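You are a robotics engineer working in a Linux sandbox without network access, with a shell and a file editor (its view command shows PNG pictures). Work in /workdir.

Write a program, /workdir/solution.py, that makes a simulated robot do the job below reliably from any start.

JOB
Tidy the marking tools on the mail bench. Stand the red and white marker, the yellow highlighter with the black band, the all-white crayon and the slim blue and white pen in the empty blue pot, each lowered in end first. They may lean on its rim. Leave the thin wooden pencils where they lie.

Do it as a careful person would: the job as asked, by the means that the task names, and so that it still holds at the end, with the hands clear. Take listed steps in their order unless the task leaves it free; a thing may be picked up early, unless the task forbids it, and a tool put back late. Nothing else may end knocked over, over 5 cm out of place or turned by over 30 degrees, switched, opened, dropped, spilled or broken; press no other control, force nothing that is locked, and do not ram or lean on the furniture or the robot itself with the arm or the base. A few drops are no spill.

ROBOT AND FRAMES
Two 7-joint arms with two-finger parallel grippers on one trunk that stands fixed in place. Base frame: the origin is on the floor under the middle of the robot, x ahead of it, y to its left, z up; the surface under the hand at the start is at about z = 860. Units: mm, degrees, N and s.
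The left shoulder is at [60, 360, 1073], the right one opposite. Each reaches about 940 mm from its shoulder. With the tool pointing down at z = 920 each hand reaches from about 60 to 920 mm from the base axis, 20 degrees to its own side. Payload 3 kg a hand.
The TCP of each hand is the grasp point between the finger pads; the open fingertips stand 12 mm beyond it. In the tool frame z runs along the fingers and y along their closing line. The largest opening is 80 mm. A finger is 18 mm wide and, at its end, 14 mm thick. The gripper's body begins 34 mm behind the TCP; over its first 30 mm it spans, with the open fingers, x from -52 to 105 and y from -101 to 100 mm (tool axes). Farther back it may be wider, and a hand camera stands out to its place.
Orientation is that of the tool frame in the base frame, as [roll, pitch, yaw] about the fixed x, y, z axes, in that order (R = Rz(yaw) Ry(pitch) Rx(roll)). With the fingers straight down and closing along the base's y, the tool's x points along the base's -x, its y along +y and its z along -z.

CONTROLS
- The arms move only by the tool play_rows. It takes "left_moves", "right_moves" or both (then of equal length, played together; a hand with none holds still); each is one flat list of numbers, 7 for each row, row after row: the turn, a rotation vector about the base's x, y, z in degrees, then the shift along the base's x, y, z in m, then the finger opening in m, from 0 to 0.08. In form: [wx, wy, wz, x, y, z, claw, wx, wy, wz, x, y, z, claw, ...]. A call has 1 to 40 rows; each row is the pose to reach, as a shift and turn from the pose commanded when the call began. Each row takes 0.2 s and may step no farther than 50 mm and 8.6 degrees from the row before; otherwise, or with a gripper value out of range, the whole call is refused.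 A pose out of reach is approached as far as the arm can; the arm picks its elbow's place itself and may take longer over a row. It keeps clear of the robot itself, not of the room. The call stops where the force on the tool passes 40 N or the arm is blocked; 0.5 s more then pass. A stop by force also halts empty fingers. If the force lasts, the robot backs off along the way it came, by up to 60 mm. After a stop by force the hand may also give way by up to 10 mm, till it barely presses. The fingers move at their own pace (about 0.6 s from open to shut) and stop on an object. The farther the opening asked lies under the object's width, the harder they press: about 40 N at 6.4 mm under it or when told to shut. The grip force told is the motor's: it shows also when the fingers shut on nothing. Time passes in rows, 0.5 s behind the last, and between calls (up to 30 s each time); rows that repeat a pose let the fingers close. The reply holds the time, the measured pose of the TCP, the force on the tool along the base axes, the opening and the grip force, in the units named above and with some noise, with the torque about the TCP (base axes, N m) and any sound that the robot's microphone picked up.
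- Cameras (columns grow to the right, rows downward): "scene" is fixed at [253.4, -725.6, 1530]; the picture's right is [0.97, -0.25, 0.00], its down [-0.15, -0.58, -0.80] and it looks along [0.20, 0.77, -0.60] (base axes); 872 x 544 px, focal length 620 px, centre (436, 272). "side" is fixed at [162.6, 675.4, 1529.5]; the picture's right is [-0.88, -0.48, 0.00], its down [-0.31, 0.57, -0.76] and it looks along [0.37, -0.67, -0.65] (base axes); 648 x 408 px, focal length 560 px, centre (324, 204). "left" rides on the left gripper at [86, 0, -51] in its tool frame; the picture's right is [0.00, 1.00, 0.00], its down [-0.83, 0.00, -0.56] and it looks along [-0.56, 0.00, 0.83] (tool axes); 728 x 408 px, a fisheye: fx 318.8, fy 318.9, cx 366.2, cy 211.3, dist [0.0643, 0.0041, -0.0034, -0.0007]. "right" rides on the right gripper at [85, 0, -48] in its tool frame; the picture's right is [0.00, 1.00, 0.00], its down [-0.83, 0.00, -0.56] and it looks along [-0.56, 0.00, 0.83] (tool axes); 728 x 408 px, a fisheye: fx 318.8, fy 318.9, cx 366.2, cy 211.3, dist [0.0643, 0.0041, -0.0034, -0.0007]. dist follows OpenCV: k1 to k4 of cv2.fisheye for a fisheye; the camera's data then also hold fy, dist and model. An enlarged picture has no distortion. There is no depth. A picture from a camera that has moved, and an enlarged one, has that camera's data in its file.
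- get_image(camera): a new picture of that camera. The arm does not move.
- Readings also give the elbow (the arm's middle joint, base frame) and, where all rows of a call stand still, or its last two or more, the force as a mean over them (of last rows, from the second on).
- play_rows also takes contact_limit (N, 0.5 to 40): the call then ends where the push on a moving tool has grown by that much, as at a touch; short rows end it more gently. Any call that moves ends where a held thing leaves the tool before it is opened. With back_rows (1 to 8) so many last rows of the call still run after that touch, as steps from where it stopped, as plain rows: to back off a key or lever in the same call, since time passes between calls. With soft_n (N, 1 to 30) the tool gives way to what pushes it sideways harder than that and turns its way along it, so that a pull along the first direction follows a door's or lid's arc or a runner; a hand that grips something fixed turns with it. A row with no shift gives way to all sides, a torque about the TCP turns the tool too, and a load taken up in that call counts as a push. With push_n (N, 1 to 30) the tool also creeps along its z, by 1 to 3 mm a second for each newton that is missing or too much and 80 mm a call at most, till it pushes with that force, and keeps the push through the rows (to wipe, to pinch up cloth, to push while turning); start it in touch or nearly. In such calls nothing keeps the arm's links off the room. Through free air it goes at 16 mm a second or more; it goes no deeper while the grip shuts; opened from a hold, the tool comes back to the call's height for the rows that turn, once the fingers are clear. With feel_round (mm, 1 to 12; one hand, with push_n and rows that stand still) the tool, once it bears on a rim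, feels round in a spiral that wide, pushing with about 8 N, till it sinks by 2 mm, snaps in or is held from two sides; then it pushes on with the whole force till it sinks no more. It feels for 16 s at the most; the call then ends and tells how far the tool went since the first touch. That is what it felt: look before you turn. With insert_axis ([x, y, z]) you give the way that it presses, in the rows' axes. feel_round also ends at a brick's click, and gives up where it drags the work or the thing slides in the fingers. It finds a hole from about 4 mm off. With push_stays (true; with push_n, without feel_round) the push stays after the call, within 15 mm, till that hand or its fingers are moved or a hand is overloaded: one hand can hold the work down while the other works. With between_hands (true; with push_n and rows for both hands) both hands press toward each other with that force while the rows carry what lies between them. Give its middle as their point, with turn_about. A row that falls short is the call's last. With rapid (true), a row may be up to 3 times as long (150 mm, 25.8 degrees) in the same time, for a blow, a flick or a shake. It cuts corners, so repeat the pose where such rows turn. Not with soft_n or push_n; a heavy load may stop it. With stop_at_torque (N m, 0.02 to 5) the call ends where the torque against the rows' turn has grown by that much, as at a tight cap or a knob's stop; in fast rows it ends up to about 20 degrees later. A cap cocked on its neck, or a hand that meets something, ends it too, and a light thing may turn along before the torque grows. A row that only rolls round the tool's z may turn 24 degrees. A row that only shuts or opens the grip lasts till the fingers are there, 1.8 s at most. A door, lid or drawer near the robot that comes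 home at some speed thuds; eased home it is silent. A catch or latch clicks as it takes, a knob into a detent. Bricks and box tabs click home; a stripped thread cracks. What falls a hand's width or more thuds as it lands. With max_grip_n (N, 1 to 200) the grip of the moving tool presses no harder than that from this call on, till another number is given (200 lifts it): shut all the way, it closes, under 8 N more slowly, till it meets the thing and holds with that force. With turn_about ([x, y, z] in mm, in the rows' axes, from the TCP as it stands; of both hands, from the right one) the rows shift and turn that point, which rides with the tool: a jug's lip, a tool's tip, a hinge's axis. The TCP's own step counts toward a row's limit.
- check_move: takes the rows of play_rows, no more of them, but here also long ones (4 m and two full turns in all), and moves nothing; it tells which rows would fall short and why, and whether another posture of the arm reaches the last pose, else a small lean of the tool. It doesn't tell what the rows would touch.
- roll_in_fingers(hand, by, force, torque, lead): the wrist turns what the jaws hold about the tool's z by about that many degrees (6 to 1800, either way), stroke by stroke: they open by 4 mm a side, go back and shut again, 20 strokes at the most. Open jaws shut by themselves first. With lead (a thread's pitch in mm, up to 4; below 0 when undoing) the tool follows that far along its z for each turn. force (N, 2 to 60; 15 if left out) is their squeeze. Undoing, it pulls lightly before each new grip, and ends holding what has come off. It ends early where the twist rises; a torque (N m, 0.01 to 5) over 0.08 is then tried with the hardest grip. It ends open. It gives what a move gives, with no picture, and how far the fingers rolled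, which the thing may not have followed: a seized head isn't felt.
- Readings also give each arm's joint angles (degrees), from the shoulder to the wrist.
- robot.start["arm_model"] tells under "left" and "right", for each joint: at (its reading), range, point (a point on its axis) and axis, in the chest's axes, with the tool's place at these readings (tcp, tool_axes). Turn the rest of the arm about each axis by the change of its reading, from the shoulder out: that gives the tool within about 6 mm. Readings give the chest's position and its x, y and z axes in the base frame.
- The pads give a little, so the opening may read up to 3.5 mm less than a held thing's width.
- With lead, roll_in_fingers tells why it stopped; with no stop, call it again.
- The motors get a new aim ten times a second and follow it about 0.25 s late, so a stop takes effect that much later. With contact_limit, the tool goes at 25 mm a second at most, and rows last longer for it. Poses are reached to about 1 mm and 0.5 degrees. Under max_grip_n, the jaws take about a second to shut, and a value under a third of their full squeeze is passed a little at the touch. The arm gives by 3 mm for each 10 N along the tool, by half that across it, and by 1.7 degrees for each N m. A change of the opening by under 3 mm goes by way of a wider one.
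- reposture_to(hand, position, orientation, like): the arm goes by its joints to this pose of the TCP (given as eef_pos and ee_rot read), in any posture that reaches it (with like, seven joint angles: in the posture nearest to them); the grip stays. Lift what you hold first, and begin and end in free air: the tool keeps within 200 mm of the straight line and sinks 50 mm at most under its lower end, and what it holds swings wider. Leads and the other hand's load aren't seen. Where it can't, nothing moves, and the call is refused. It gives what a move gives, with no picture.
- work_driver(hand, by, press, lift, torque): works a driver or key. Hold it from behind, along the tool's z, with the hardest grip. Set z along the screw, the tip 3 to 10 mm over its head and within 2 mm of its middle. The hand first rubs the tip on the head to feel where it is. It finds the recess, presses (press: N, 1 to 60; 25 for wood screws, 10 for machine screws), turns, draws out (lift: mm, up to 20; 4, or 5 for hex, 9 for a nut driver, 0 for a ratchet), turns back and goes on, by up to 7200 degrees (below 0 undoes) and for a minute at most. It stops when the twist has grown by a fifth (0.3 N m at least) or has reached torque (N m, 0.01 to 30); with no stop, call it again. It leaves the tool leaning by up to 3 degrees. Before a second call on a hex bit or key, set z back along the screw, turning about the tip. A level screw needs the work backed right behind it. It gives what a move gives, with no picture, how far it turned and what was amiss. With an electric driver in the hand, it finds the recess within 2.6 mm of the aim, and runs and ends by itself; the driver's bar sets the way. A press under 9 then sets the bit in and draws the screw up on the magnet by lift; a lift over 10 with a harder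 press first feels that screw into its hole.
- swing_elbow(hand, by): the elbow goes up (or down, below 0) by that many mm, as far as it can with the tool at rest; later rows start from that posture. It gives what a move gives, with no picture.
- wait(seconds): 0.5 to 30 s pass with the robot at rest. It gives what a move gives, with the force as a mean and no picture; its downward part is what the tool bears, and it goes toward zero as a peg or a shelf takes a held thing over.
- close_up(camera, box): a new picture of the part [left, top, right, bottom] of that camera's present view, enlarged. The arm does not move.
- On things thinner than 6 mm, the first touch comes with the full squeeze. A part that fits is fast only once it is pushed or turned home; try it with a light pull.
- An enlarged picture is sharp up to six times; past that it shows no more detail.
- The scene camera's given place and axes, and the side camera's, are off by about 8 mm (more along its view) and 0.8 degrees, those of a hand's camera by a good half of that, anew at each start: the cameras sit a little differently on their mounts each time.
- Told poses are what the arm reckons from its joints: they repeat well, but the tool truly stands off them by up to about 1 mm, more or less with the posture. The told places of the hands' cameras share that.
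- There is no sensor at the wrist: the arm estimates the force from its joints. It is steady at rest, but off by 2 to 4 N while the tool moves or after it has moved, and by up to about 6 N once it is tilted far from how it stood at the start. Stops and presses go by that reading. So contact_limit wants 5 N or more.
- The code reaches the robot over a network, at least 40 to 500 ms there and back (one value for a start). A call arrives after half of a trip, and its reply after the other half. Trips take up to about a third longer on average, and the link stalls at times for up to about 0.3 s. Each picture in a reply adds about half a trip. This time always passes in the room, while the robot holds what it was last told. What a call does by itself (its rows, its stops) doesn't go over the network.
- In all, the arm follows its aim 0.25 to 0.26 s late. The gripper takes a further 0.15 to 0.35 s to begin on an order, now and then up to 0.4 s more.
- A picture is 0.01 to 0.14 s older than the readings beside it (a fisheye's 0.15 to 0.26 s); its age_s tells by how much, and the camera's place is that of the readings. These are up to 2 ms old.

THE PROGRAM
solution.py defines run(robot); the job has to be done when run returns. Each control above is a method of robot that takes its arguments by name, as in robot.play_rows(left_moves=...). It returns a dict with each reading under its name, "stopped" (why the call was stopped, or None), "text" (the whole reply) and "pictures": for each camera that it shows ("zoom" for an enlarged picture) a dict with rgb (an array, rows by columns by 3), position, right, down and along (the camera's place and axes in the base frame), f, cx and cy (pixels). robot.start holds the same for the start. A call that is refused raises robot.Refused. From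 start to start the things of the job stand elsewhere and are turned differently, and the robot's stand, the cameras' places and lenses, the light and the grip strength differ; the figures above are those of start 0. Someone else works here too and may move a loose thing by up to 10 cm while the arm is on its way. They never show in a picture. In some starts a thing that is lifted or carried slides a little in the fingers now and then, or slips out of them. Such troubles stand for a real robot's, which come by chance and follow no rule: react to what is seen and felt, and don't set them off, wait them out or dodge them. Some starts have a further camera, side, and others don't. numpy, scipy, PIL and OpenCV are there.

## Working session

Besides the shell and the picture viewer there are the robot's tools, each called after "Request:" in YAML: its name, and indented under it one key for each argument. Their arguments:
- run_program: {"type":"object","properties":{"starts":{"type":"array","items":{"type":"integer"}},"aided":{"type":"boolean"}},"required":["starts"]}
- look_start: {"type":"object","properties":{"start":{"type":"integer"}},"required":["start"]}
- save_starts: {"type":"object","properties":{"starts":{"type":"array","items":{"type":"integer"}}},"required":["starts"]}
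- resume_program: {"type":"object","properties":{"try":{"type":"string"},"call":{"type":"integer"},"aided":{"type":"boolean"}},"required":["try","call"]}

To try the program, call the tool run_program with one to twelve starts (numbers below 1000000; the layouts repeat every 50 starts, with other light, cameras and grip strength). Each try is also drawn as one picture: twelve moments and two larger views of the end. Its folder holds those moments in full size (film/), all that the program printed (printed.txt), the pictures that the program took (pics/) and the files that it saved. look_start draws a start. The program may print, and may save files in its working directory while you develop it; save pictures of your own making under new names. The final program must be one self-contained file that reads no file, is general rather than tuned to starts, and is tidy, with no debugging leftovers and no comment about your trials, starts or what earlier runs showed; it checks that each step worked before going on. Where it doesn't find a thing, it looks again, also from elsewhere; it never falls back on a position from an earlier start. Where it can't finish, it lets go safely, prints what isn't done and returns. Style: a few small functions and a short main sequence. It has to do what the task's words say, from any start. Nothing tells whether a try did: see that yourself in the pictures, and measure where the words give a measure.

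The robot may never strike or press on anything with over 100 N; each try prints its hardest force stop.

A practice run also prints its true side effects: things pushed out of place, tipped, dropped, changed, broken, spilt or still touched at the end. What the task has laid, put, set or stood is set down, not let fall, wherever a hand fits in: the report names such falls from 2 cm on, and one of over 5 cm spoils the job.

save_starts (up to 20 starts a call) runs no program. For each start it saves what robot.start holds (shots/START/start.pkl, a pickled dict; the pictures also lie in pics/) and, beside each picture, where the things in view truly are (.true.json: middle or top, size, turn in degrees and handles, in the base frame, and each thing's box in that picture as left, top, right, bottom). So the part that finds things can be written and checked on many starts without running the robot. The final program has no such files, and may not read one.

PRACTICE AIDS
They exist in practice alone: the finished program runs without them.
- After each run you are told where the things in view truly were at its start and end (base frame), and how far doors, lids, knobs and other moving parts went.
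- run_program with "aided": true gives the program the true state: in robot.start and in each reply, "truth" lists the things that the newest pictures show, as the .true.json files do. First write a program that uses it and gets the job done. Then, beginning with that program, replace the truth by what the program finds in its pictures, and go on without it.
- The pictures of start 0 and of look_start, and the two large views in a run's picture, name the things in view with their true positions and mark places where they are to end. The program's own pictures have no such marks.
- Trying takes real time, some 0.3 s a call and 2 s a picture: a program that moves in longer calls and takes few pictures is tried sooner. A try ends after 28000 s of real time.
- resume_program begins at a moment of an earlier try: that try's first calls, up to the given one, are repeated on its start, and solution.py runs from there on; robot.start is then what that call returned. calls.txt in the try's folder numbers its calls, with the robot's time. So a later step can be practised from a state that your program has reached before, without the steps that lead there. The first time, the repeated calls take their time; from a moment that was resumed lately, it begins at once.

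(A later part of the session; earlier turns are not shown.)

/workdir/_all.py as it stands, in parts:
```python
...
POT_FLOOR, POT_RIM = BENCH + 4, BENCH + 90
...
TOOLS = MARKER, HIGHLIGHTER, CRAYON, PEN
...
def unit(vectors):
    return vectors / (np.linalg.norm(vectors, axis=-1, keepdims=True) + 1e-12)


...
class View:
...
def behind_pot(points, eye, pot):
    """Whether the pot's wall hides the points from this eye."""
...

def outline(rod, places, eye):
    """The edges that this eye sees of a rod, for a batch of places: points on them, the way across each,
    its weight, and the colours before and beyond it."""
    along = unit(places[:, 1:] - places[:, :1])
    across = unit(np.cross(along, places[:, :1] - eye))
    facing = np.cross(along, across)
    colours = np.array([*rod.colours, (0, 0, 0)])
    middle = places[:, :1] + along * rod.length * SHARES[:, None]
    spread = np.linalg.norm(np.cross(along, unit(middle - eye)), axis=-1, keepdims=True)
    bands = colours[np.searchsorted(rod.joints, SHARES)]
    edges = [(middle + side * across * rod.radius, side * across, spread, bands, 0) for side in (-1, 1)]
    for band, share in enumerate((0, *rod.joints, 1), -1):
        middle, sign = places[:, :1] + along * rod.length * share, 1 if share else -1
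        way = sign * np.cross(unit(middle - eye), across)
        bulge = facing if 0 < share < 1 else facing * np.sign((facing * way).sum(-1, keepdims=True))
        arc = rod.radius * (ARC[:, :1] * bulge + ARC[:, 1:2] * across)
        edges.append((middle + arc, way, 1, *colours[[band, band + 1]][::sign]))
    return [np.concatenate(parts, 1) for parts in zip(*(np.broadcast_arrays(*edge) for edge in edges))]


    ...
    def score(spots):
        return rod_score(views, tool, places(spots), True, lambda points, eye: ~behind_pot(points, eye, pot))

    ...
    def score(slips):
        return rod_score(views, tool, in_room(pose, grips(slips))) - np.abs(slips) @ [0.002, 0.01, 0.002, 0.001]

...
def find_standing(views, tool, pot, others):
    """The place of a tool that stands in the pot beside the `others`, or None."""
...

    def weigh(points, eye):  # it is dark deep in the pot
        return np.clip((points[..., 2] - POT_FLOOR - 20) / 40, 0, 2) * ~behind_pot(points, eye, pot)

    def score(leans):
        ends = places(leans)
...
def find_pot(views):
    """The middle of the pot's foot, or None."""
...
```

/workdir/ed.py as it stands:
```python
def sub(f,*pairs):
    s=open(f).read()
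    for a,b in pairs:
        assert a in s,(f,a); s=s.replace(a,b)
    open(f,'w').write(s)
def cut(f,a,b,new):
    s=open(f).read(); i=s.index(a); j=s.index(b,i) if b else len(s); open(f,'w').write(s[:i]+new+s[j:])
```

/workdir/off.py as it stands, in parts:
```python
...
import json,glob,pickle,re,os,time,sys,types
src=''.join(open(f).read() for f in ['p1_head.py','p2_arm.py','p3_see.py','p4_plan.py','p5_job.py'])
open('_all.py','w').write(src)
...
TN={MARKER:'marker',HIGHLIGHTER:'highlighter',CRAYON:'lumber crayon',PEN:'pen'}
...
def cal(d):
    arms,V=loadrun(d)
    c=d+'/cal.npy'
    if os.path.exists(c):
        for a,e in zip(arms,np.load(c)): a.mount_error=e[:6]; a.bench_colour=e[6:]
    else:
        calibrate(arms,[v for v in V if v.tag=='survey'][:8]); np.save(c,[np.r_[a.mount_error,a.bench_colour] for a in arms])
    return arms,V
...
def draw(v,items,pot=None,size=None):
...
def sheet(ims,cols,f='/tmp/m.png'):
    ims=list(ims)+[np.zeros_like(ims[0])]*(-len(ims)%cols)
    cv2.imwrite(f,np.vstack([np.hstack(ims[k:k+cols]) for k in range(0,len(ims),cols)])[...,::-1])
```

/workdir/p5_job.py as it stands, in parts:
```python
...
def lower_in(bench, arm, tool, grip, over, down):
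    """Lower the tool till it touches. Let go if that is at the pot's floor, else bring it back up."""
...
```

Request:
run_program:
  starts: [2,3,13,16,19]
  aided: true

```text
start 2: the program ran to its end; ended at 427 s after 173 calls; force stops 0; side effects: none; picture: runs/008_start2/film.png
truly, at the start (base frame, mm): marker middle [300.0, -8.0, 868.0], turned -92.0 degrees; pencil pot middle [529.0, 31.0, 905.0], turned -110.0 degrees; highlighter middle [490.0, -246.0, 867.0], turned -119.0 degrees; lumber crayon middle [346.0, -32.0, 867.0], turned 75.0 degrees; pen middle [420.0, 169.0, 864.0], turned 6.0 degrees; sample parcel middle [600.0, -280.0, 895.0], turned -88.0 degrees; postal scale tare key middle [679.0, -335.0, 888.0], slid to -0.0 (shut 0.0, open 3.0); sign in a laminating pouch middle [620.0, 235.0, 860.0], turned 178.0 degrees; postal scale middle [772.0, -280.0, 882.0], turned -90.0 degrees; sign in a laminating pouch middle [620.0, 375.0, 861.0], turned -179.0 degrees; hole punch lever middle [878.0, 280.0, 1051.0], turned to -0.0 degrees (shut 0.0, open 36.0); postage meter clear key middle [819.0, -437.0, 978.0], slid to -0.0 (shut 0.0, open 3.0)
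truly, at the end (base frame, mm): marker middle [511.0, 21.0, 931.0], turned 1.0 degrees; pencil pot middle [529.0, 31.0, 905.0], turned -110.0 degrees; highlighter middle [540.0, 15.0, 932.0], turned -102.0 degrees; lumber crayon middle [528.0, 48.0, 921.0], turned 164.0 degrees; pen middle [519.0, 34.0, 932.0], turned -70.0 degrees; sealed letter middle [607.0, -573.0, 870.0], turned -88.0 degrees; sealed letter middle [607.0, -569.0, 866.0], turned -90.0 degrees; sealed letter middle [607.0, -565.0, 862.0], turned -92.0 degrees; contract middle [425.0, -710.0, 862.0], turned 177.0 degrees; sample parcel middle [600.0, -280.0, 895.0], turned -88.0 degrees; bid middle [425.0, 720.0, 862.0], turned -176.0 degrees
truly, parts that move: postal scale tare key slides from 0 (shut) to 3 (open) mm: -0 at the start, -0 to -0 on the way, -0 at the end; hole punch lever turns from 0 (shut) to 36 (open) degrees: -0 at the start, -0 to -0 on the way, -0 at the end; postage meter clear key slides from 0 (shut) to 3 (open) mm: -0 at the start, -0 to -0 on the way, -0 at the end; heavy stapler lever turns from 0 (shut) to 24 (open) degrees: -0 at the start, -0 to -0 on the way, -0 at the end; laminator power switch turns from -12 (shut) to 12 (open) degrees: -12 at the start, -12 to -12 on the way, -12 at the end; laminator front upper roller turns from 0 (shut) to 360 (open) degrees: 0 at the start, 0 to 0 on the way, 0 at the end; staple driver slides from -1 (shut) to 13 (open) mm: 0 at the start, 0 to 0 on the way, 0 at the end; combs drawer slides from 0 (shut) to 368 (open) mm: 0 at the start, 0 to 0 on the way, 0 at the end

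start 3: the program ran to its end; ended at 620 s after 270 calls; force stops 0; side effects: none; picture: runs/008_start3/film.png
truly, at the start (base frame, mm): marker middle [457.0, -161.0, 868.0], turned 79.0 degrees; pencil pot middle [630.0, -120.0, 905.0], turned -23.0 degrees; highlighter middle [612.0, -256.0, 867.0], turned -180.0 degrees; lumber crayon middle [551.0, 264.0, 867.0], turned 169.0 degrees; pen middle [649.0, 249.0, 864.0], turned 110.0 degrees; sample parcel middle [750.0, -180.0, 895.0], turned -88.0 degrees; postal scale tare key middle [829.0, -235.0, 888.0], slid to -0.0 (shut 0.0, open 3.0); sign in a laminating pouch middle [770.0, 335.0, 860.0], turned 178.0 degrees; postage meter clear key middle [969.0, -337.0, 978.0], slid to -0.0 (shut 0.0, open 3.0); sealed letter middle [757.0, -473.0, 870.0], turned -88.0 degrees; sealed letter middle [757.0, -469.0, 866.0], turned -90.0 degrees; postage meter zero key middle [969.0, -364.0, 978.0], slid to -0.0 (shut 0.0, open 3.0)
truly, at the end (base frame, mm): marker middle [612.0, -125.0, 931.0], turned -170.0 degrees; pencil pot middle [630.0, -120.0, 905.0], turned -23.0 degrees; highlighter middle [644.0, -136.0, 931.0], turned -103.0 degrees; lumber crayon middle [630.0, -103.0, 921.0], turned 123.0 degrees; pen middle [613.0, -111.0, 932.0], turned -73.0 degrees; contract middle [575.0, -610.0, 862.0], turned 177.0 degrees
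truly, parts that move: postal scale tare key slides from 0 (shut) to 3 (open) mm: -0 at the start, -0 to -0 on the way, -0 at the end; postage meter clear key slides from 0 (shut) to 3 (open) mm: -0 at the start, -0 to -0 on the way, -0 at the end; postage meter zero key slides from 0 (shut) to 3 (open) mm: -0 at the start, -0 to -0 on the way, -0 at the end; combs drawer slides from 0 (shut) to 368 (open) mm: 0 at the start, 0 to 0 on the way, 0 at the end; postage meter four key slides from 0 (shut) to 3 (open) mm: -0 at the start, -0 to -0 on the way, -0 at the end; heavy stapler lever turns from 0 (shut) to 24 (open) degrees: -0 at the start, -0 to -0 on the way, -0 at the end; envelope cupboard left door turns from 0 (shut) to 105 (open) degrees: 0 at the start, 0 to 0 on the way, 0 at the end; postage meter seven key slides from 0 (shut) to 3 (open) mm: -0 at the start, -0 to -0 on the way, -0 at the end

start 13: the program ran to its end; ended at 1692 s after 700 calls; force stops 0; side effects: none; picture: runs/008_start13/film.png
truly, at the start (base frame, mm): marker middle [322.0, 47.0, 868.0], turned 69.0 degrees; pencil pot middle [499.0, 40.0, 905.0], turned -79.0 degrees; highlighter middle [395.0, -208.0, 867.0], turned 65.0 degrees; lumber crayon middle [443.0, 397.0, 867.0], turned 106.0 degrees; pen middle [536.0, 174.0, 864.0], turned 70.0 degrees; hole punch lever middle [878.0, 330.0, 1051.0], turned to -0.0 degrees (shut 0.0, open 36.0); sample parcel middle [600.0, -230.0, 895.0], turned -88.0 degrees; sign in a laminating pouch middle [620.0, 425.0, 861.0], turned -179.0 degrees; sign in a laminating pouch middle [620.0, 285.0, 860.0], turned 178.0 degrees; postal scale tare key middle [679.0, -285.0, 888.0], slid to -0.0 (shut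 0.0, open 3.0); heavy stapler lever middle [858.0, 123.0, 1043.0], turned to -0.0 degrees (shut 0.0, open 24.0); postal scale middle [772.0, -230.0, 882.0], turned -90.0 degrees; laminator power switch middle [824.0, 580.0, 952.0], turned to -12.0 degrees (shut -12.0, open 12.0); postage meter clear key middle [819.0, -387.0, 978.0], slid to -0.0 (shut 0.0, open 3.0)
truly, at the end (base frame, mm): marker middle [481.0, 38.0, 931.0], turned 7.0 degrees; pencil pot middle [498.0, 41.0, 905.0], turned -80.0 degrees; highlighter middle [518.0, 52.0, 932.0], turned -44.0 degrees; lumber crayon middle [501.0, 49.0, 918.0], turned -66.0 degrees; pen middle [491.0, 45.0, 931.0], turned 96.0 degrees; contract middle [426.0, -660.0, 862.0], turned 177.0 degrees; sealed letter middle [607.0, -523.0, 870.0], turned -88.0 degrees; sealed letter middle [607.0, -519.0, 866.0], turned -90.0 degrees; sealed letter middle [607.0, -515.0, 862.0], turned -92.0 degrees; sign in a laminating pouch middle [621.0, 425.0, 861.0], turned -179.0 degrees
truly, parts that move: hole punch lever turns from 0 (shut) to 36 (open) degrees: -0 at the start, -0 to -0 on the way, -0 at the end; postal scale tare key slides from 0 (shut) to 3 (open) mm: -0 at the start, -0 to -0 on the way, -0 at the end; heavy stapler lever turns from 0 (shut) to 24 (open) degrees: -0 at the start, -0 to -0 on the way, -0 at the end; laminator power switch turns from -12 (shut) to 12 (open) degrees: -12 at the start, -12 to -12 on the way, -12 at the end; postage meter clear key slides from 0 (shut) to 3 (open) mm: -0 at the start, -0 to -0 on the way, -0 at the end; staple driver slides from -1 (shut) to 13 (open) mm: 0 at the start, 0 to 0 on the way, 0 at the end; postage meter seven key slides from 0 (shut) to 3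 (open) mm: -0 at the start, -0 to -0 on the way, -0 at the end; postage meter four key slides from 0 (shut) to 3 (open) mm: -0 at the start, -0 to -0 on the way, -0 at the end
Not done: not seen standing in the pot: crayon

start 16: the program ran to its end; ended at 405 s after 176 calls; force stops 0; side effects: none; picture: runs/008_start16/film.png
truly, at the start (base frame, mm): marker middle [315.0, 27.0, 868.0], turned -76.0 degrees; pencil pot middle [382.0, 274.0, 905.0], turned 34.0 degrees; highlighter middle [349.0, -360.0, 867.0], turned 29.0 degrees; lumber crayon middle [546.0, 66.0, 867.0], turned -2.0 degrees; pen middle [462.0, 320.0, 864.0], turned -98.0 degrees; sample parcel middle [600.0, -230.0, 895.0], turned -88.0 degrees; postal scale tare key middle [679.0, -285.0, 888.0], slid to -0.0 (shut 0.0, open 3.0); postage meter clear key middle [819.0, -387.0, 978.0], slid to -0.0 (shut 0.0, open 3.0); postal scale middle [772.0, -230.0, 882.0], turned -90.0 degrees; postage meter zero key middle [819.0, -414.0, 978.0], slid to -0.0 (shut 0.0, open 3.0); postage meter seven key middle [846.0, -387.0, 978.0], slid to -0.0 (shut 0.0, open 3.0); hole punch lever middle [878.0, 330.0, 1051.0], turned to -0.0 degrees (shut 0.0, open 36.0); postage meter eight key middle [846.0, -414.0, 978.0], slid to -0.0 (shut 0.0, open 3.0); postage meter enter key middle [819.0, -441.0, 978.0], slid to -0.0 (shut 0.0, open 3.0); postage meter four key middle [873.0, -387.0, 978.0], slid to -0.0 (shut 0.0, open 3.0); postage meter nine key middle [846.0, -441.0, 978.0], slid to -0.0 (shut 0.0, open 3.0)
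truly, at the end (base frame, mm): marker middle [371.0, 259.0, 932.0], turned -125.0 degrees; pencil pot middle [382.0, 274.0, 905.0], turned 34.0 degrees; highlighter middle [396.0, 284.0, 931.0], turned 71.0 degrees; lumber crayon middle [372.0, 289.0, 921.0], turned 34.0 degrees; pen middle [384.0, 253.0, 930.0], turned 43.0 degrees; bid middle [425.0, 770.0, 862.0], turned -176.0 degrees; contract middle [425.0, -660.0, 862.0], turned 177.0 degrees; sealed letter middle [607.0, -523.0, 870.0], turned -88.0 degrees; sealed letter middle [607.0, -519.0, 866.0], turned -90.0 degrees; sealed letter middle [607.0, -515.0, 862.0], turned -92.0 degrees
truly, parts that move: postal scale tare key slides from 0 (shut) to 3 (open) mm: -0 at the start, -0 to -0 on the way, -0 at the end; postage meter clear key slides from 0 (shut) to 3 (open) mm: -0 at the start, -0 to -0 on the way, -0 at the end; postage meter zero key slides from 0 (shut) to 3 (open) mm: -0 at the start, -0 to -0 on the way, -0 at the end; postage meter seven key slides from 0 (shut) to 3 (open) mm: -0 at the start, -0 to -0 on the way, -0 at the end; hole punch lever turns from 0 (shut) to 36 (open) degrees: -0 at the start, -0 to -0 on the way, -0 at the end; postage meter eight key slides from 0 (shut) to 3 (open) mm: -0 at the start, -0 to -0 on the way, -0 at the end; postage meter enter key slides from 0 (shut) to 3 (open) mm: -0 at the start, -0 to -0 on the way, -0 at the end; postage meter four key slides from 0 (shut) to 3 (open) mm: -0 at the start, -0 to -0 on the way, -0 at the end

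start 19: the program ran to its end; ended at 422 s after 169 calls; force stops 0; side effects: none; picture: runs/008_start19/film.png
truly, at the start (base frame, mm): marker middle [374.0, -49.0, 868.0], turned 24.0 degrees; pencil pot middle [312.0, 239.0, 905.0], turned 172.0 degrees; highlighter middle [270.0, -195.0, 867.0], turned -107.0 degrees; lumber crayon middle [334.0, 139.0, 867.0], turned 154.0 degrees; pen middle [440.0, 290.0, 864.0], turned 3.0 degrees; sign in a laminating pouch middle [570.0, 285.0, 860.0], turned 178.0 degrees; sign in a laminating pouch middle [570.0, 425.0, 861.0], turned -179.0 degrees; hole punch lever middle [828.0, 330.0, 1051.0], turned to -0.0 degrees (shut 0.0, open 36.0); sample parcel middle [550.0, -230.0, 895.0], turned -88.0 degrees; heavy stapler lever middle [808.0, 123.0, 1043.0], turned to -0.0 degrees (shut 0.0, open 24.0); postal scale tare key middle [629.0, -285.0, 888.0], slid to -0.0 (shut 0.0, open 3.0); postal scale middle [722.0, -230.0, 882.0], turned -90.0 degrees; postage meter clear key middle [769.0, -387.0, 978.0], slid to -0.0 (shut 0.0, open 3.0); postage meter seven key middle [796.0, -387.0, 978.0], slid to -0.0 (shut 0.0, open 3.0); postage meter zero key middle [769.0, -414.0, 978.0], slid to -0.0 (shut 0.0, open 3.0); laminator power switch middle [774.0, 580.0, 952.0], turned to -12.0 degrees (shut -12.0, open 12.0)
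truly, at the end (base frame, mm): marker middle [295.0, 230.0, 931.0], turned -161.0 degrees; pencil pot middle [312.0, 239.0, 905.0], turned 172.0 degrees; highlighter middle [327.0, 226.0, 931.0], turned 86.0 degrees; lumber crayon middle [303.0, 253.0, 921.0], turned 115.0 degrees; pen middle [325.0, 261.0, 931.0], turned -37.0 degrees; sealed letter middle [557.0, -523.0, 870.0], turned -88.0 degrees; sealed letter middle [557.0, -519.0, 866.0], turned -90.0 degrees; sealed letter middle [557.0, -515.0, 862.0], turned -92.0 degrees; contract middle [375.0, -660.0, 862.0], turned 177.0 degrees; bid middle [375.0, 770.0, 862.0], turned -176.0 degrees; sign in a laminating pouch middle [570.0, 425.0, 861.0], turned -179.0 degrees; postage meter power switch middle [758.0, -505.0, 979.0], turned to 12.0 degrees (shut -12.0, open 12.0)
truly, parts that move: hole punch lever turns from 0 (shut) to 36 (open) degrees: -0 at the start, -0 to -0 on the way, -0 at the end; heavy stapler lever turns from 0 (shut) to 24 (open) degrees: -0 at the start, -0 to -0 on the way, -0 at the end; postal scale tare key slides from 0 (shut) to 3 (open) mm: -0 at the start, -0 to -0 on the way, -0 at the end; postage meter clear key slides from 0 (shut) to 3 (open) mm: -0 at the start, -0 to -0 on the way, -0 at the end; postage meter seven key slides from 0 (shut) to 3 (open) mm: -0 at the start, -0 to -0 on the way, -0 at the end; postage meter zero key slides from 0 (shut) to 3 (open) mm: -0 at the start, -0 to -0 on the way, -0 at the end; laminator power switch turns from -12 (shut) to 12 (open) degrees: -12 at the start, -12 to -12 on the way, -12 at the end; postage meter power switch turns from -12 (shut) to 12 (open) degrees: 12 at the start, 12 to 12 on the way, 12 at the end
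```

```bash
cd /workdir; cat > rep.py <<'E'
import sys,re,collections
for d in sys.argv[1:]:
    S=collections.defaultdict(list); print('==',d)
    for l in open(d+'/trace.txt'):
        m=re.search(r'\]\s+(lying near|lying|standing|held) (\w+) (-?[\d.]+) (at|NONE)',l)
        if m: S[m[1]+' '+m[2][:3]].append(float(m[3]))
        m=re.search(r'(pot\d) (-?[\d.]+)',l)
        if m: S[m[1]].append(float(m[2]))
        m=re.search(r'short in lower_in.* off \[\s*(\S+)\s+(\S+)\s+(\S+)',l)
        if m and float(m[3])<15: continue
        if re.search(r'FAILED|NONE|short in|None|SHIFT|END|passed its|left the tool',l): print('  ',l.rstrip()[:175])
    print('   min:',{k:min(v) for k,v in S.items() if min(v)<(0.2 if k[0] in 'sh' else 0.35)})
E
python3 rep.py runs/008_start{2,3,16,19}; grep -v -E "parcel|stop: stopped in row . \(.*as much|pot1|pot8|lying near" runs/008_start13/trace.txt | cut -c1-150 | sed -n '8,75p'
```

```text
== runs/008_start2
   [109 276s]   pot1 0.1 NONE
   [173 427s] END cpu 50
   min: {'lying mar': 0.33, 'lying cra': 0.23, 'pot1': 0.1, 'lying near cra': 0.26, 'standing cra': 0.17}
== runs/008_start3
   [70 167s] SHIFT highlighter ('right', 0, 15, array([ 557., -257.,  876.,  180.,    0.,  360.]), array([510.,  75., 876., 180.,   0., 360.]))
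   [85 210s] tidy highlighter FAILED
   [197 464s]       stop: stopped in row 7 (left hand): the held thing left the tool; the commanded pose is now the measured one []
   [197 464s]       move fell short in pick left [ 669.1  194.1 1076.2  180.   -44.6  109.9] off [ 0.2 -0.1  1.2  0.   0.3  0. ] [ 17.2  37.9  13.5  65.7 -37.7 111.5 -42.7] w 0.0
   [197 464s]   pick FAILED w 0.0
   [201 471s] tidy pen FAILED
   [254 585s]       move fell short in lower_in left [ 602.6  -99.  1000.7  177.9   47.6  117.1] off [-0.5  0.4 19.2  0.1  0.1 -0. ] [  0.3  29.6  45.9 116.4  29.6  -3.2 -58.6] w
   [270 620s] END cpu 79
   min: {'lying near cra': 0.24}
== runs/008_start16
   [122 287s]       move fell short in lower_in right [378.2 288.5 975.9 180.1  43.5 340.2] off [ 0.7  0.3 15.2  0.1  0.   0.3] [  24.2   55.4   47.8   70.5    5.2   74.7 -102.4]
   [176 404s] END cpu 53
   min: {'standing hig': 0.12, 'lying near cra': 0.31, 'held cra': 0.11, 'standing cra': 0.12, 'standing pen': 0.14}
== runs/008_start19
   [142 363s]       move fell short in pick left [490.9 294.  875.7 180.1 -28.9 183.8] off [-0.2  0.6  0.6  0.1  0.1  0.4] [-13.3  15.8  20.2 128.4   0.2  65.1  11.2] w 26.9
   [169 421s] END cpu 52
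   min: {'lying cra': 0.34, 'pot1': 0.31, 'lying near cra': 0.22, 'held cra': 0.19, 'standing cra': 0.1}
[46 130s]   pick ok w 12.5
[47 130s]   place (array([480.,  39., 980., 169.,  43.,  92.]), 'room 10.2', 'gap 7.2')
[50 135s]   held marker 0.37 at [ 468.1   26.1 1079.4] err [ 0.1 -0.9  0.4] [-0.8 -0.   0.1  0.2]
[51 135s]   place (array([481.,  40., 979., 169.,  42.,  85.]), 'room 9.9', 'gap 7.2')
[53 145s]       move fell short in lower_in left [480.3  39.6 980.3 169.5  41.9  85.2] off [-1.6 -0.6  9.   0.  -0.1 -0.1] [   3.7   -1.8   30.8  140.
[57 152s]   lower ok
[69 183s]   pot3 0.59 at [498.9  40.6] err [-0.1  0.6]
[69 183s]   standing marker 0.28 at [480.3  36.4 932.1] err [1.3 0.4 1.1] [ -3.6  -3.1 -22.6  -4.4   2.3  -1. ]
[69 183s] tidy marker ok
[70 183s] PLAN highlighter ('right', 37, 20, array([ 418., -163.,  876.,  180.,  -37.,  245.]), array([515.,  29., 980., 175.,  58., 256.]))
[79 208s]   pick ok w 11.3
[80 208s]   place (array([518.,  29., 980., 179.,  59., 279.]), 'room 13.3', 'gap 6.7')
[83 213s]   held highlighter 0.28 at [ 519.5   27.4 1080.3] err [ 0.5 -0.6  0.3] [ 0.2 -0.   0.5 -0.2]
[84 213s]   place (array([518.,  29., 980., 179.,  59., 278.]), 'room 13.7', 'gap 6.7')
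[86 224s]       move fell short in lower_in right [517.9  29.4 981.5 178.9  58.5 277.8] off [ 0.2 -0.   9.3  0.1 -0.3 -0. ] [   7.2   14.3   23.5  124
[90 231s]   lower ok
[102 262s]   pot3 0.45 at [498.6  40.5] err [-0.4  0.5]
[102 262s]   standing marker 0.26 at [480.2  36.3 932. ] err [1.2 0.3 1. ] [ -3.5  -3.2 -22.5  -4.6   2.1  -1. ]
[102 262s]   standing highlighter 0.22 at [512.3  49.5 932.7] err [0.3 0.5 1.7] [11.9 10.5 14.1  8.6  1.2  1. ]
[102 262s] tidy highlighter ok
[103 262s] PLAN crayon ('left', 45, 12, array([455., 353., 876., 180., -45., 106.]), array([487.,  67., 969., 180.,  45., 100.]))
[112 285s]   pick ok w 12.5
[113 285s]   place (array([487.,  67., 969., 180.,  45., 100.]), 'room 2.2', 'gap 3.5')
[116 290s]   held crayon 0.16 at [ 488.6   59.3 1071.9] err [-0.4 -0.7 -0.1] [-0.6  0.2 -0.1  0.4]
[117 290s]   place (array([487.,  68., 969., 180.,  44., 100.]), 'room 1.7', 'gap 3.5')
[119 299s]       move fell short in lower_in left [ 486.5   67.1 1001.9  180.    44.    99.9] off [-0.  -0.8 41.3  0.  -0.2  0. ] [  17.7   -5.7   12.
[120 302s]   lower FAILED
[132 332s]   pot3 0.59 at [499.6  39.5] err [ 0.6 -0.5]
[132 332s]   standing marker 0.18 at [480.1  36.7 931.7] err [1.1 0.7 0.7] [ -5.9   0.4 -23.2  -3.8   1.6  -1. ]
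[132 332s]   standing highlighter 0.18 at [512.5  48.9 933.3] err [ 0.5 -0.1  2.3] [13.   9.  12.9  9.4  1.8  1. ]
[133 332s]   place (array([505.,  42., 968., 168.,  43.,  32.]), 'room 1.1', 'gap 5.0')
[136 338s]   held crayon 0.18 at [ 488.6   48.1 1069.7] err [-0.4  0.1  0.7] [-0.6 -0.1 -0.3 -1.1]
[137 338s]   place (array([506.,  41., 967., 168.,  43.,  24.]), 'room -1.3', 'gap 5.0')
[139 349s]       move fell short in lower_in left [505.3  42.2 974.3 168.5  43.2  23.6] off [-1.5  2.  15.1  0.1 -0.1 -0. ] [  24.5   18.    -1.5  111
[143 356s]   lower ok
[155 386s]   pot3 0.41 at [498.8  40.5] err [-0.2  0.5]
[155 386s]   standing marker 0.24 at [479.9  36.6 931.6] err [0.9 0.6 0.6] [ -4.2  -2.1 -23.1  -4.4   1.8  -1. ]
[155 386s]   standing highlighter 0.23 at [510.6  51.  932.2] err [-0.4 -1.   1.2] [ 9.3 10.2 12.3 10.6  0.7  1. ]
[155 386s]   standing crayon 0.09 NONE [ 10.1 -19.6 -13.4  20.5   1.9   1. ] [ 10.1 -19.6 -13.4  20.5   1.9   1. ]
[155 386s] tidy crayon FAILED
[182 442s]   lying crayon 0.2 at [385.6 635.5 867. ] err [-109.4  590.5  -51. ]
[182 442s]   lying pen 0.53 at [536.9 173.7 864.5] err [ 0.9 -0.3  0.5]
[191 473s]   pot3 0.39 at [498.8  40.7] err [-0.2  0.7]
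[191 473s]   standing marker 0.24 at [480.   36.5 931.6] err [1.  0.5 0.6] [ -4.   -2.8 -22.9  -4.5   1.8  -1. ]
[191 473s]   standing highlighter 0.23 at [510.6  51.1 932.5] err [-0.4 -0.9  1.5] [ 9.8 10.5 12.3 10.4  1.1  1. ]
[192 473s] PLAN crayon ('left', 45, 12, array([433., 639., 876., 180., -45., 184.]), array([483.,  67., 969., 180.,  48., 120.]))
[195 482s]   pick FAILED w 31.9
[199 492s] tidy crayon FAILED
[226 545s]   lying crayon 0.18 at [619.9 492.8 867. ] err [124.9 447.8 -51. ]
[226 545s]   lying pen 0.55 at [536.3 173.8 864.5] err [ 0.3 -0.2  0.5]
[235 578s]   pot3 0.4 at [498.7  40.6] err [-0.3  0.6]
[235 578s]   standing marker 0.24 at [479.8  36.7 931.6] err [0.8 0.7 0.6] [ -4.2  -2.  -23.   -4.4   1.8  -1. ]
[235 578s]   standing highlighter 0.24 at [510.8  50.9 932.3] err [-0.2 -1.1  1.3] [10.   9.9 12.6 10.5  0.8  1. ]
[236 578s] PLAN crayon ('left', 45, 12, array([572., 492., 876., 180., -45., 361.]), array([484.,  66., 969., 180.,  45., 120.]))
[242 598s]   pick FAILED w 31.6
[247 613s] tidy crayon FAILED
[274 667s]   lying crayon 0.17 at [386.8 636.  867. ] err [-108.2  591.   -51. ]
[274 667s]   lying pen 0.55 at [536.2 173.6 864.5] err [ 0.2 -0.4  0.5]
[283 700s]   pot3 0.4 at [498.8  40.6] err [-0.2  0.6]
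[283 700s]   standing marker 0.24 at [479.8  36.5 931.6] err [0.8 0.5 0.6] [ -4.3  -2.7 -23.1  -4.5   1.7  -1. ]
[283 700s]   standing highlighter 0.23 at [510.5  51.2 932.3] err [-0.5 -0.8  1.3] [ 9.5 10.7 12.3 10.5  0.8  1. ]
[284 700s] PLAN crayon ('left', 45, 12, array([434., 640., 876., 180., -45., 185.]), array([484.,  66., 969., 180.,  45., 120.]))
[287 709s]   pick FAILED w 31.9
[291 719s] tidy crayon FAILED
[318 772s]   lying crayon 0.16 at [ 332. -573.  867.] err [-163. -618.  -51.]
[318 772s]   lying pen 0.55 at [536.5 174.  864.5] err [ 0.5 -0.   0.5]
[327 805s]   pot3 0.41 at [498.7  40.5] err [-0.3  0.5]
[327 805s]   standing marker 0.25 at [479.8  36.4 931.8] err [0.8 0.4 0.8] [ -4.1  -2.6 -23.   -4.5   2.   -1. ]
```

```bash
cd /workdir; cat > t15.py <<'E'
from off import *
ims=[]
for d,n in (('runs/008_start13',155),('runs/008_start19',169),('runs/008_start16',176)):
    arms,V=cal(d)
    vs=[v for v in V if v.tag.startswith('look_into') and v.log['n']<=n][-3:]
    for v in vs: ims.append(draw(v,[],None,480))
sheet(ims,3)
E
python3 t15.py
```

```text
(no output)
```

View /tmp/m.png

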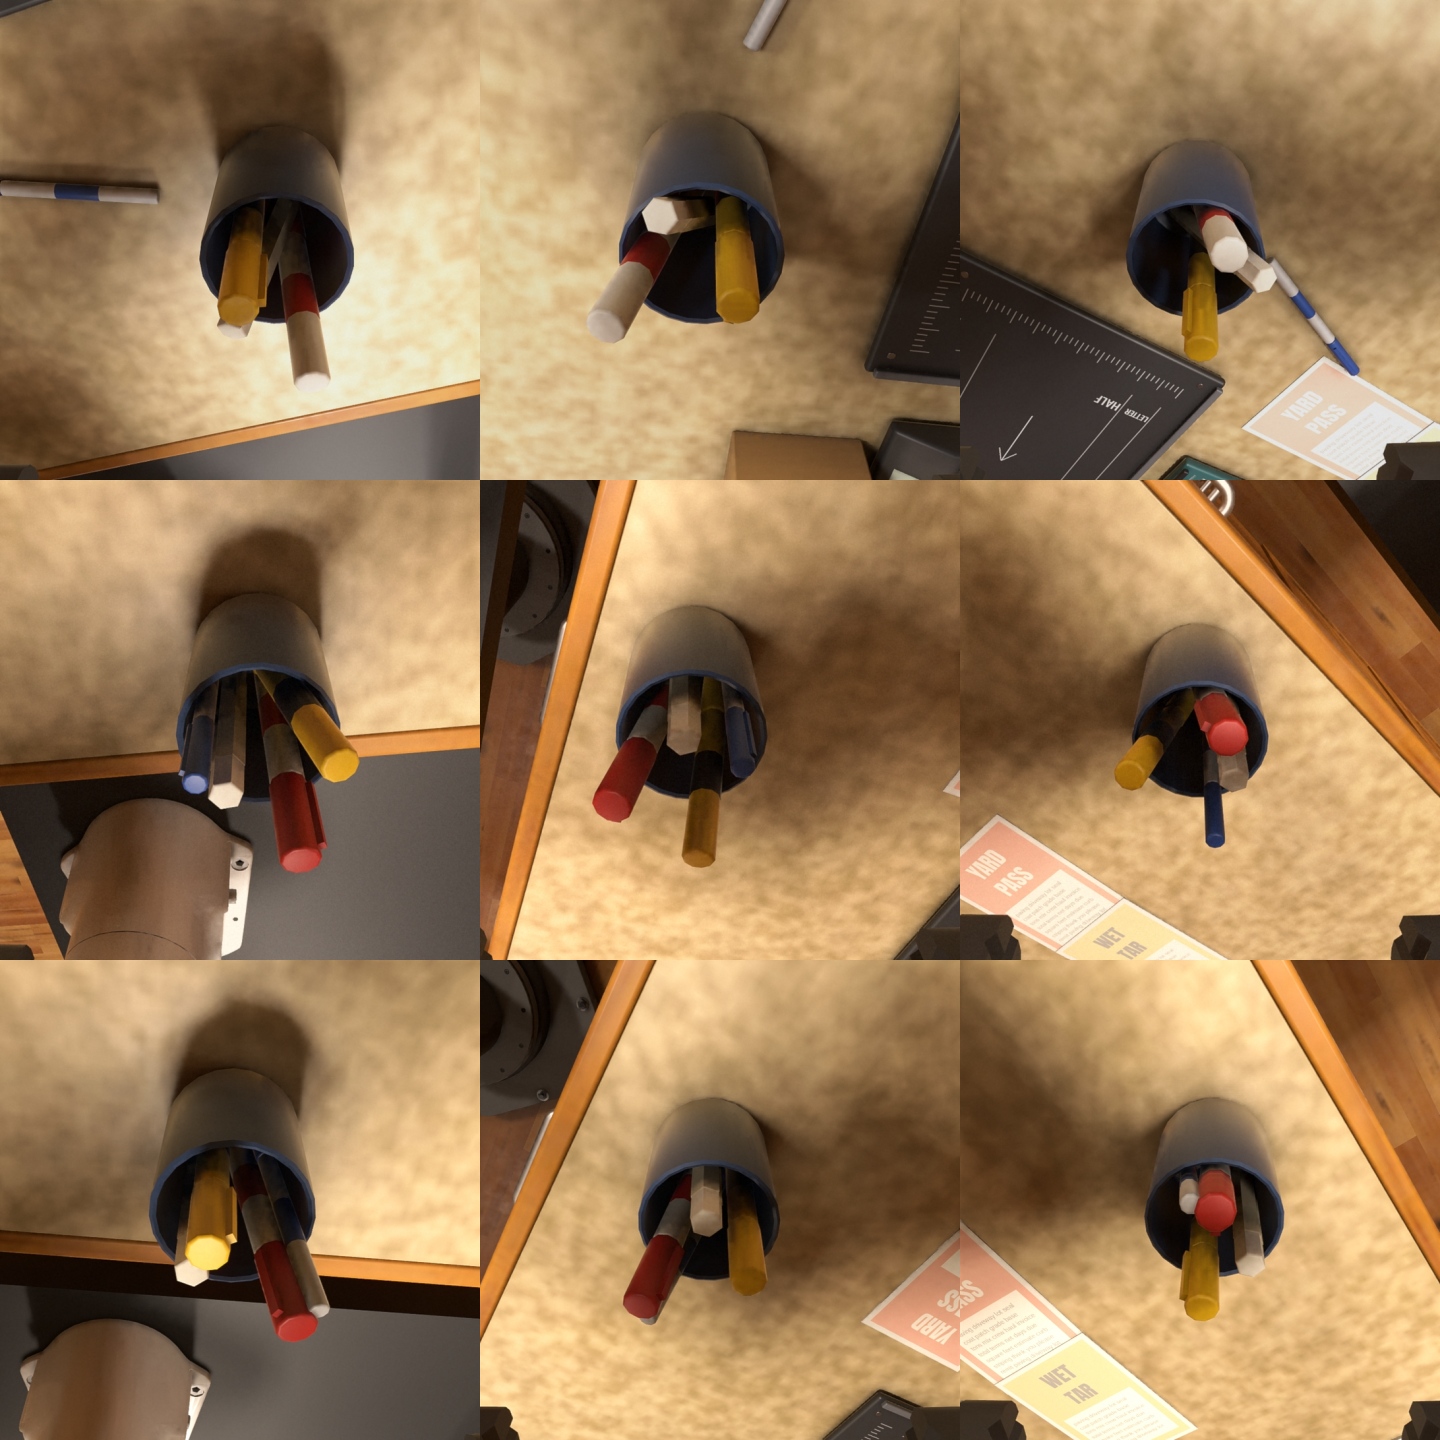

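```bash
cd /workdir; cat > t17.py <<'E'
from off import *
import _all,collections
cl=_all.climb; S={}
def climb2(score,seeds,spread,enough):
    b=cl(score,seeds,spread,-9); S['s']=float(score(b[None])[0]); return b
_all.climb=climb2
res=collections.defaultdict(list); t0=time.time()
for d in sys.argv[1:]:
    arms,V=cal(d); groups=[]; last=False
    for v in V:
        now=v.tag.startswith('look_into')
        if now:
            if not last: groups.append([])
            groups[-1].append(v)
        last=now
    seen=set()
    for g in groups:
        T=g[-1].truth; pot=find_pot(g); inside=tuple(T[TN[t]]['centre'][2]>900 and T[TN[t]]['centre'][2]<950 for t in TOOLS)
        if inside in seen or not any(inside): continue
        seen.add(inside); others={}
        for t,ins in sorted(zip(TOOLS,inside),key=lambda p:not p[1])[:sum(inside)+1]:
            p=find_standing(g,t,pot,others)
            if ins:
                others[t]=p; e=np.linalg.norm(p.mean(0)-T[TN[t]]['centre']); res[t.name+' err'].append(round(e,1))
                if e>6: print(d,g[-1].log['n'],t.name,e,S['s'])
            res[t.name+(' in' if ins else ' out')].append(round(S['s'],2))
for k in sorted(res): print(k,sorted(map(float,res[k]),reverse=not k.endswith('in'))[:8],np.median(res[k]))
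print(time.time()-t0)
E
export OMP_NUM_THREADS=1; R="runs/007_start1 runs/007_start6 runs/007_start8 runs/008_start2 runs/008_start3 runs/008_start13 runs/008_start16 runs/008_start19"
python3 t17.py $R > o1.txt 2>&1 &
sleep 4
cat > e5.py <<'E'
from ed import *
sub('p3_see.py',('''def outline(''','''def behind_rod(points, eye, rod, ends):
    rays, (first, last) = unit(points - eye), unit(ends - eye)
    share = np.clip((rays - first) @ (last - first) / ((last - first) @ (last - first) + 1e-9), 0, 1)
    depth = np.interp(share, [0, 1], np.linalg.norm(ends - eye, axis=1))
    aside = np.linalg.norm(rays - first - share[..., None] * (last - first), axis=-1) * depth
    return (aside < rod.radius) & (depth < np.linalg.norm(points - eye, axis=-1))


def outline('''),
('''    def weigh(points, eye):  # it is dark deep in the pot
        return np.clip((points[..., 2] - POT_FLOOR - 20) / 40, 0, 2) * ~behind_pot(points, eye, pot)
''','''    def weigh(points, eye):  # it is dark deep in the pot
        hidden = [behind_pot(points, eye, pot), *(behind_rod(points, eye, *other) for other in others.items())]
        return np.clip((points[..., 2] - POT_FLOOR - 20) / 40, 0, 2) * ~np.any(hidden, axis=0)
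'''))
E
python3 e5.py; python3 t17.py $R; wait; cat o1.txt
```

```text
runs/008_start19 132 crayon 6.573716221278548 0.1276084235819576
crayon err [6.6, 4.9, 4.9, 4.4, 4.4, 3.0, 2.4, 2.4] 2.3499999999999996
crayon in [0.11, 0.13, 0.14, 0.15, 0.15, 0.15, 0.16, 0.16] 0.165
crayon out [0.02, 0.02, 0.02, -0.0, -0.01, -0.01, -0.01, -0.02] -0.005
highlighter err [5.0, 4.2, 3.3, 3.2, 2.6, 2.6, 2.4, 2.2] 1.7
highlighter in [0.13, 0.13, 0.14, 0.19, 0.19, 0.21, 0.21, 0.22] 0.23
highlighter out [-0.07, -0.1, -0.1, -0.11, -0.11, -0.11, -0.12, -0.12] -0.11
marker err [3.0, 2.7, 2.5, 2.5, 2.5, 2.4, 2.2, 2.1] 1.7
marker in [0.18, 0.21, 0.21, 0.22, 0.23, 0.24, 0.25, 0.25] 0.27
pen err [3.3, 2.5, 2.3, 2.3, 2.1, 1.7, 0.9, 0.7] 2.2
pen in [0.16, 0.18, 0.2, 0.2, 0.24, 0.24, 0.26, 0.26] 0.22
pen out [0.1, 0.08, 0.07, 0.07, 0.06, 0.04, 0.04, 0.04] 0.065
481.2212519645691
```

```bash
cd /workdir; sleep 5; cat o1.txt; ps aux | grep t17 | head; grep -E "place|held|lower|standing" runs/008_start19/trace.txt | cut -c1-150 | tail -22; grep -E "place|held|lower|standing" runs/008_start3/trace.txt | cut -c1-150 | tail -12
```

```text
agent     3279  0.0  0.0   4320  2656 ?        S    17:55   0:00 grep t17
[84 216s]   place (array([328., 219., 980., 184.,  52., 286.]), 'room 8.1', 'gap 7.1')
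[86 227s]       move fell short in lower_in right [328.5 218.9 980.5 184.7  52.6 286. ] off [ 0.4 -1.2  8.9  0.3  0.2  0.2] [  14.2   21.9   53.5  122
[90 234s]   lower ok
[102 265s]   standing marker 0.27 at [295.8 228.2 933. ] err [ 0.8 -1.8  2. ] [ -4.7  -7.  -20.3 -11.2   2.7   1. ]
[102 265s]   standing highlighter 0.31 at [328.3 225.1 930.9] err [ 1.3 -0.9 -0.1] [ 17.2   3.1  15.  -18.3   1.5  -1. ]
[113 289s]   place (array([319., 257., 968., 189.,  46.,  66.]), 'room 4.8', 'gap 6.9')
[116 295s]   held crayon 0.19 at [ 322.9  242.2 1067. ] err [-1.1 -1.8  0. ] [-0.2  0.8  5.1  1.1]
[117 295s]   place (array([320., 260., 972., 189.,  44.,  72.]), 'room 6.1', 'gap 6.9')
[119 306s]       move fell short in lower_in left [320.3 260.8 971.9 188.8  43.9  72.5] off [ 1.2  0.1  8.3  0.3 -0.   0.3] [  12.7  -26.1  -15.   162
[123 313s]   lower ok
[135 342s]   standing marker 0.27 at [295.  228.8 932.4] err [ 0.  -1.2  1.4] [ -6.5  -5.5 -20.7 -10.9   2.    1. ]
[135 342s]   standing highlighter 0.3 at [327.4 225.1 930.4] err [ 0.4 -0.9 -0.6] [ 15.4   3.   14.4 -18.5   1.   -1. ]
[135 342s]   standing crayon 0.1 at [308.7 250.4 921.3] err [ 5.7 -2.6  0.3] [ 0.4  9.2 -6.3 13.1  0.   1. ]
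[146 368s]   place (array([330., 269., 981., 180.,  61.,  60.]), 'room 5.5', 'gap 3.5')
[150 375s]   held pen 0.45 at [ 323.8  257.2 1080.1] err [-1.2 -1.8  1.1] [-0.   0.9  1.8 -0.2]
[151 375s]   place (array([331., 270., 982., 180.,  61.,  61.]), 'room 7.1', 'gap 3.5')
[153 385s]       move fell short in lower_in left [330.6 270.3 983.5 179.9  61.3  60.5] off [-0.2  0.2  9.8 -0.1 -0.  -0.1] [  35.7  -20.1  -46.5  156
[157 392s]   lower ok
[169 421s]   standing marker 0.27 at [295.9 228.2 932.5] err [ 0.9 -1.8  1.5] [ -4.2  -6.5 -20.2 -11.1   2.3   1. ]
[169 421s]   standing highlighter 0.31 at [327.3 225.3 930.9] err [ 0.3 -0.7 -0.1] [ 15.4   3.9  14.3 -18.    1.6  -1. ]
[169 421s]   standing crayon 0.12 at [308.1 252.2 921. ] err [ 5.1 -0.8  0. ] [-0.5 13.2 -6.8 14.2 -0.3  1. ]
[169 421s]   standing pen 0.24 at [325.  259.5 933.2] err [ 0.  -1.5  2.2] [11.5 20.  12.4 21.5  1.7  1. ]
[237 547s]   standing marker 0.29 at [ 610.5 -127.4  931.7] err [-0.5 -1.4 -0.3] [ -8.4  -6.2 -22.1  -6.7   1.1   1. ]
[237 547s]   standing highlighter 0.24 at [ 643.9 -135.6  931.7] err [0.9 0.4 0.7] [ 18.8  -1.2  13.  -18.6   1.8   1. ]
[237 547s]   standing crayon 0.24 at [ 629.8 -103.7  921.5] err [-0.2 -0.7  0.5] [ 0.3 17.1  0.  17.1  0.   1. ]
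[248 572s]   place (array([602., -99., 988., 178.,  47., 119.]), 'room 1.7', 'gap 3.5')
[251 576s]   held pen 0.51 at [ 604.  -105.7 1079.9] err [-1.   0.3 -0.1] [ 1.2  0.1  0.6 -0.3]
[252 576s]   place (array([603., -99., 990., 178.,  48., 117.]), 'room 1.6', 'gap 3.5')
[254 585s]       move fell short in lower_in left [ 602.6  -99.  1000.7  177.9   47.6  117.1] off [-0.5  0.4 19.2  0.1  0.1 -0. ] [  0.3  29.6  45.9 1
[258 591s]   lower ok
[270 620s]   standing marker 0.28 at [ 611.7 -127.1  931.8] err [-0.3 -2.1  0.8] [ -3.   -3.3 -22.   -6.5   2.    1. ]
[270 620s]   standing highlighter 0.22 at [ 644.  -136.3  932. ] err [-0.  -0.3  1. ] [ 18.8  -2.2  13.2 -18.5   1.8   1. ]
[270 620s]   standing crayon 0.25 at [ 629.5 -103.8  921.5] err [-0.5 -0.8  0.5] [-0.3 17.6 -0.  17.4  0.   1. ]
[270 620s]   standing pen 0.24 at [ 614.2 -112.4  932.2] err [ 1.2 -1.4  0.2] [-14.3   8.1 -15.7   9.1   0.7  -1. ]
```

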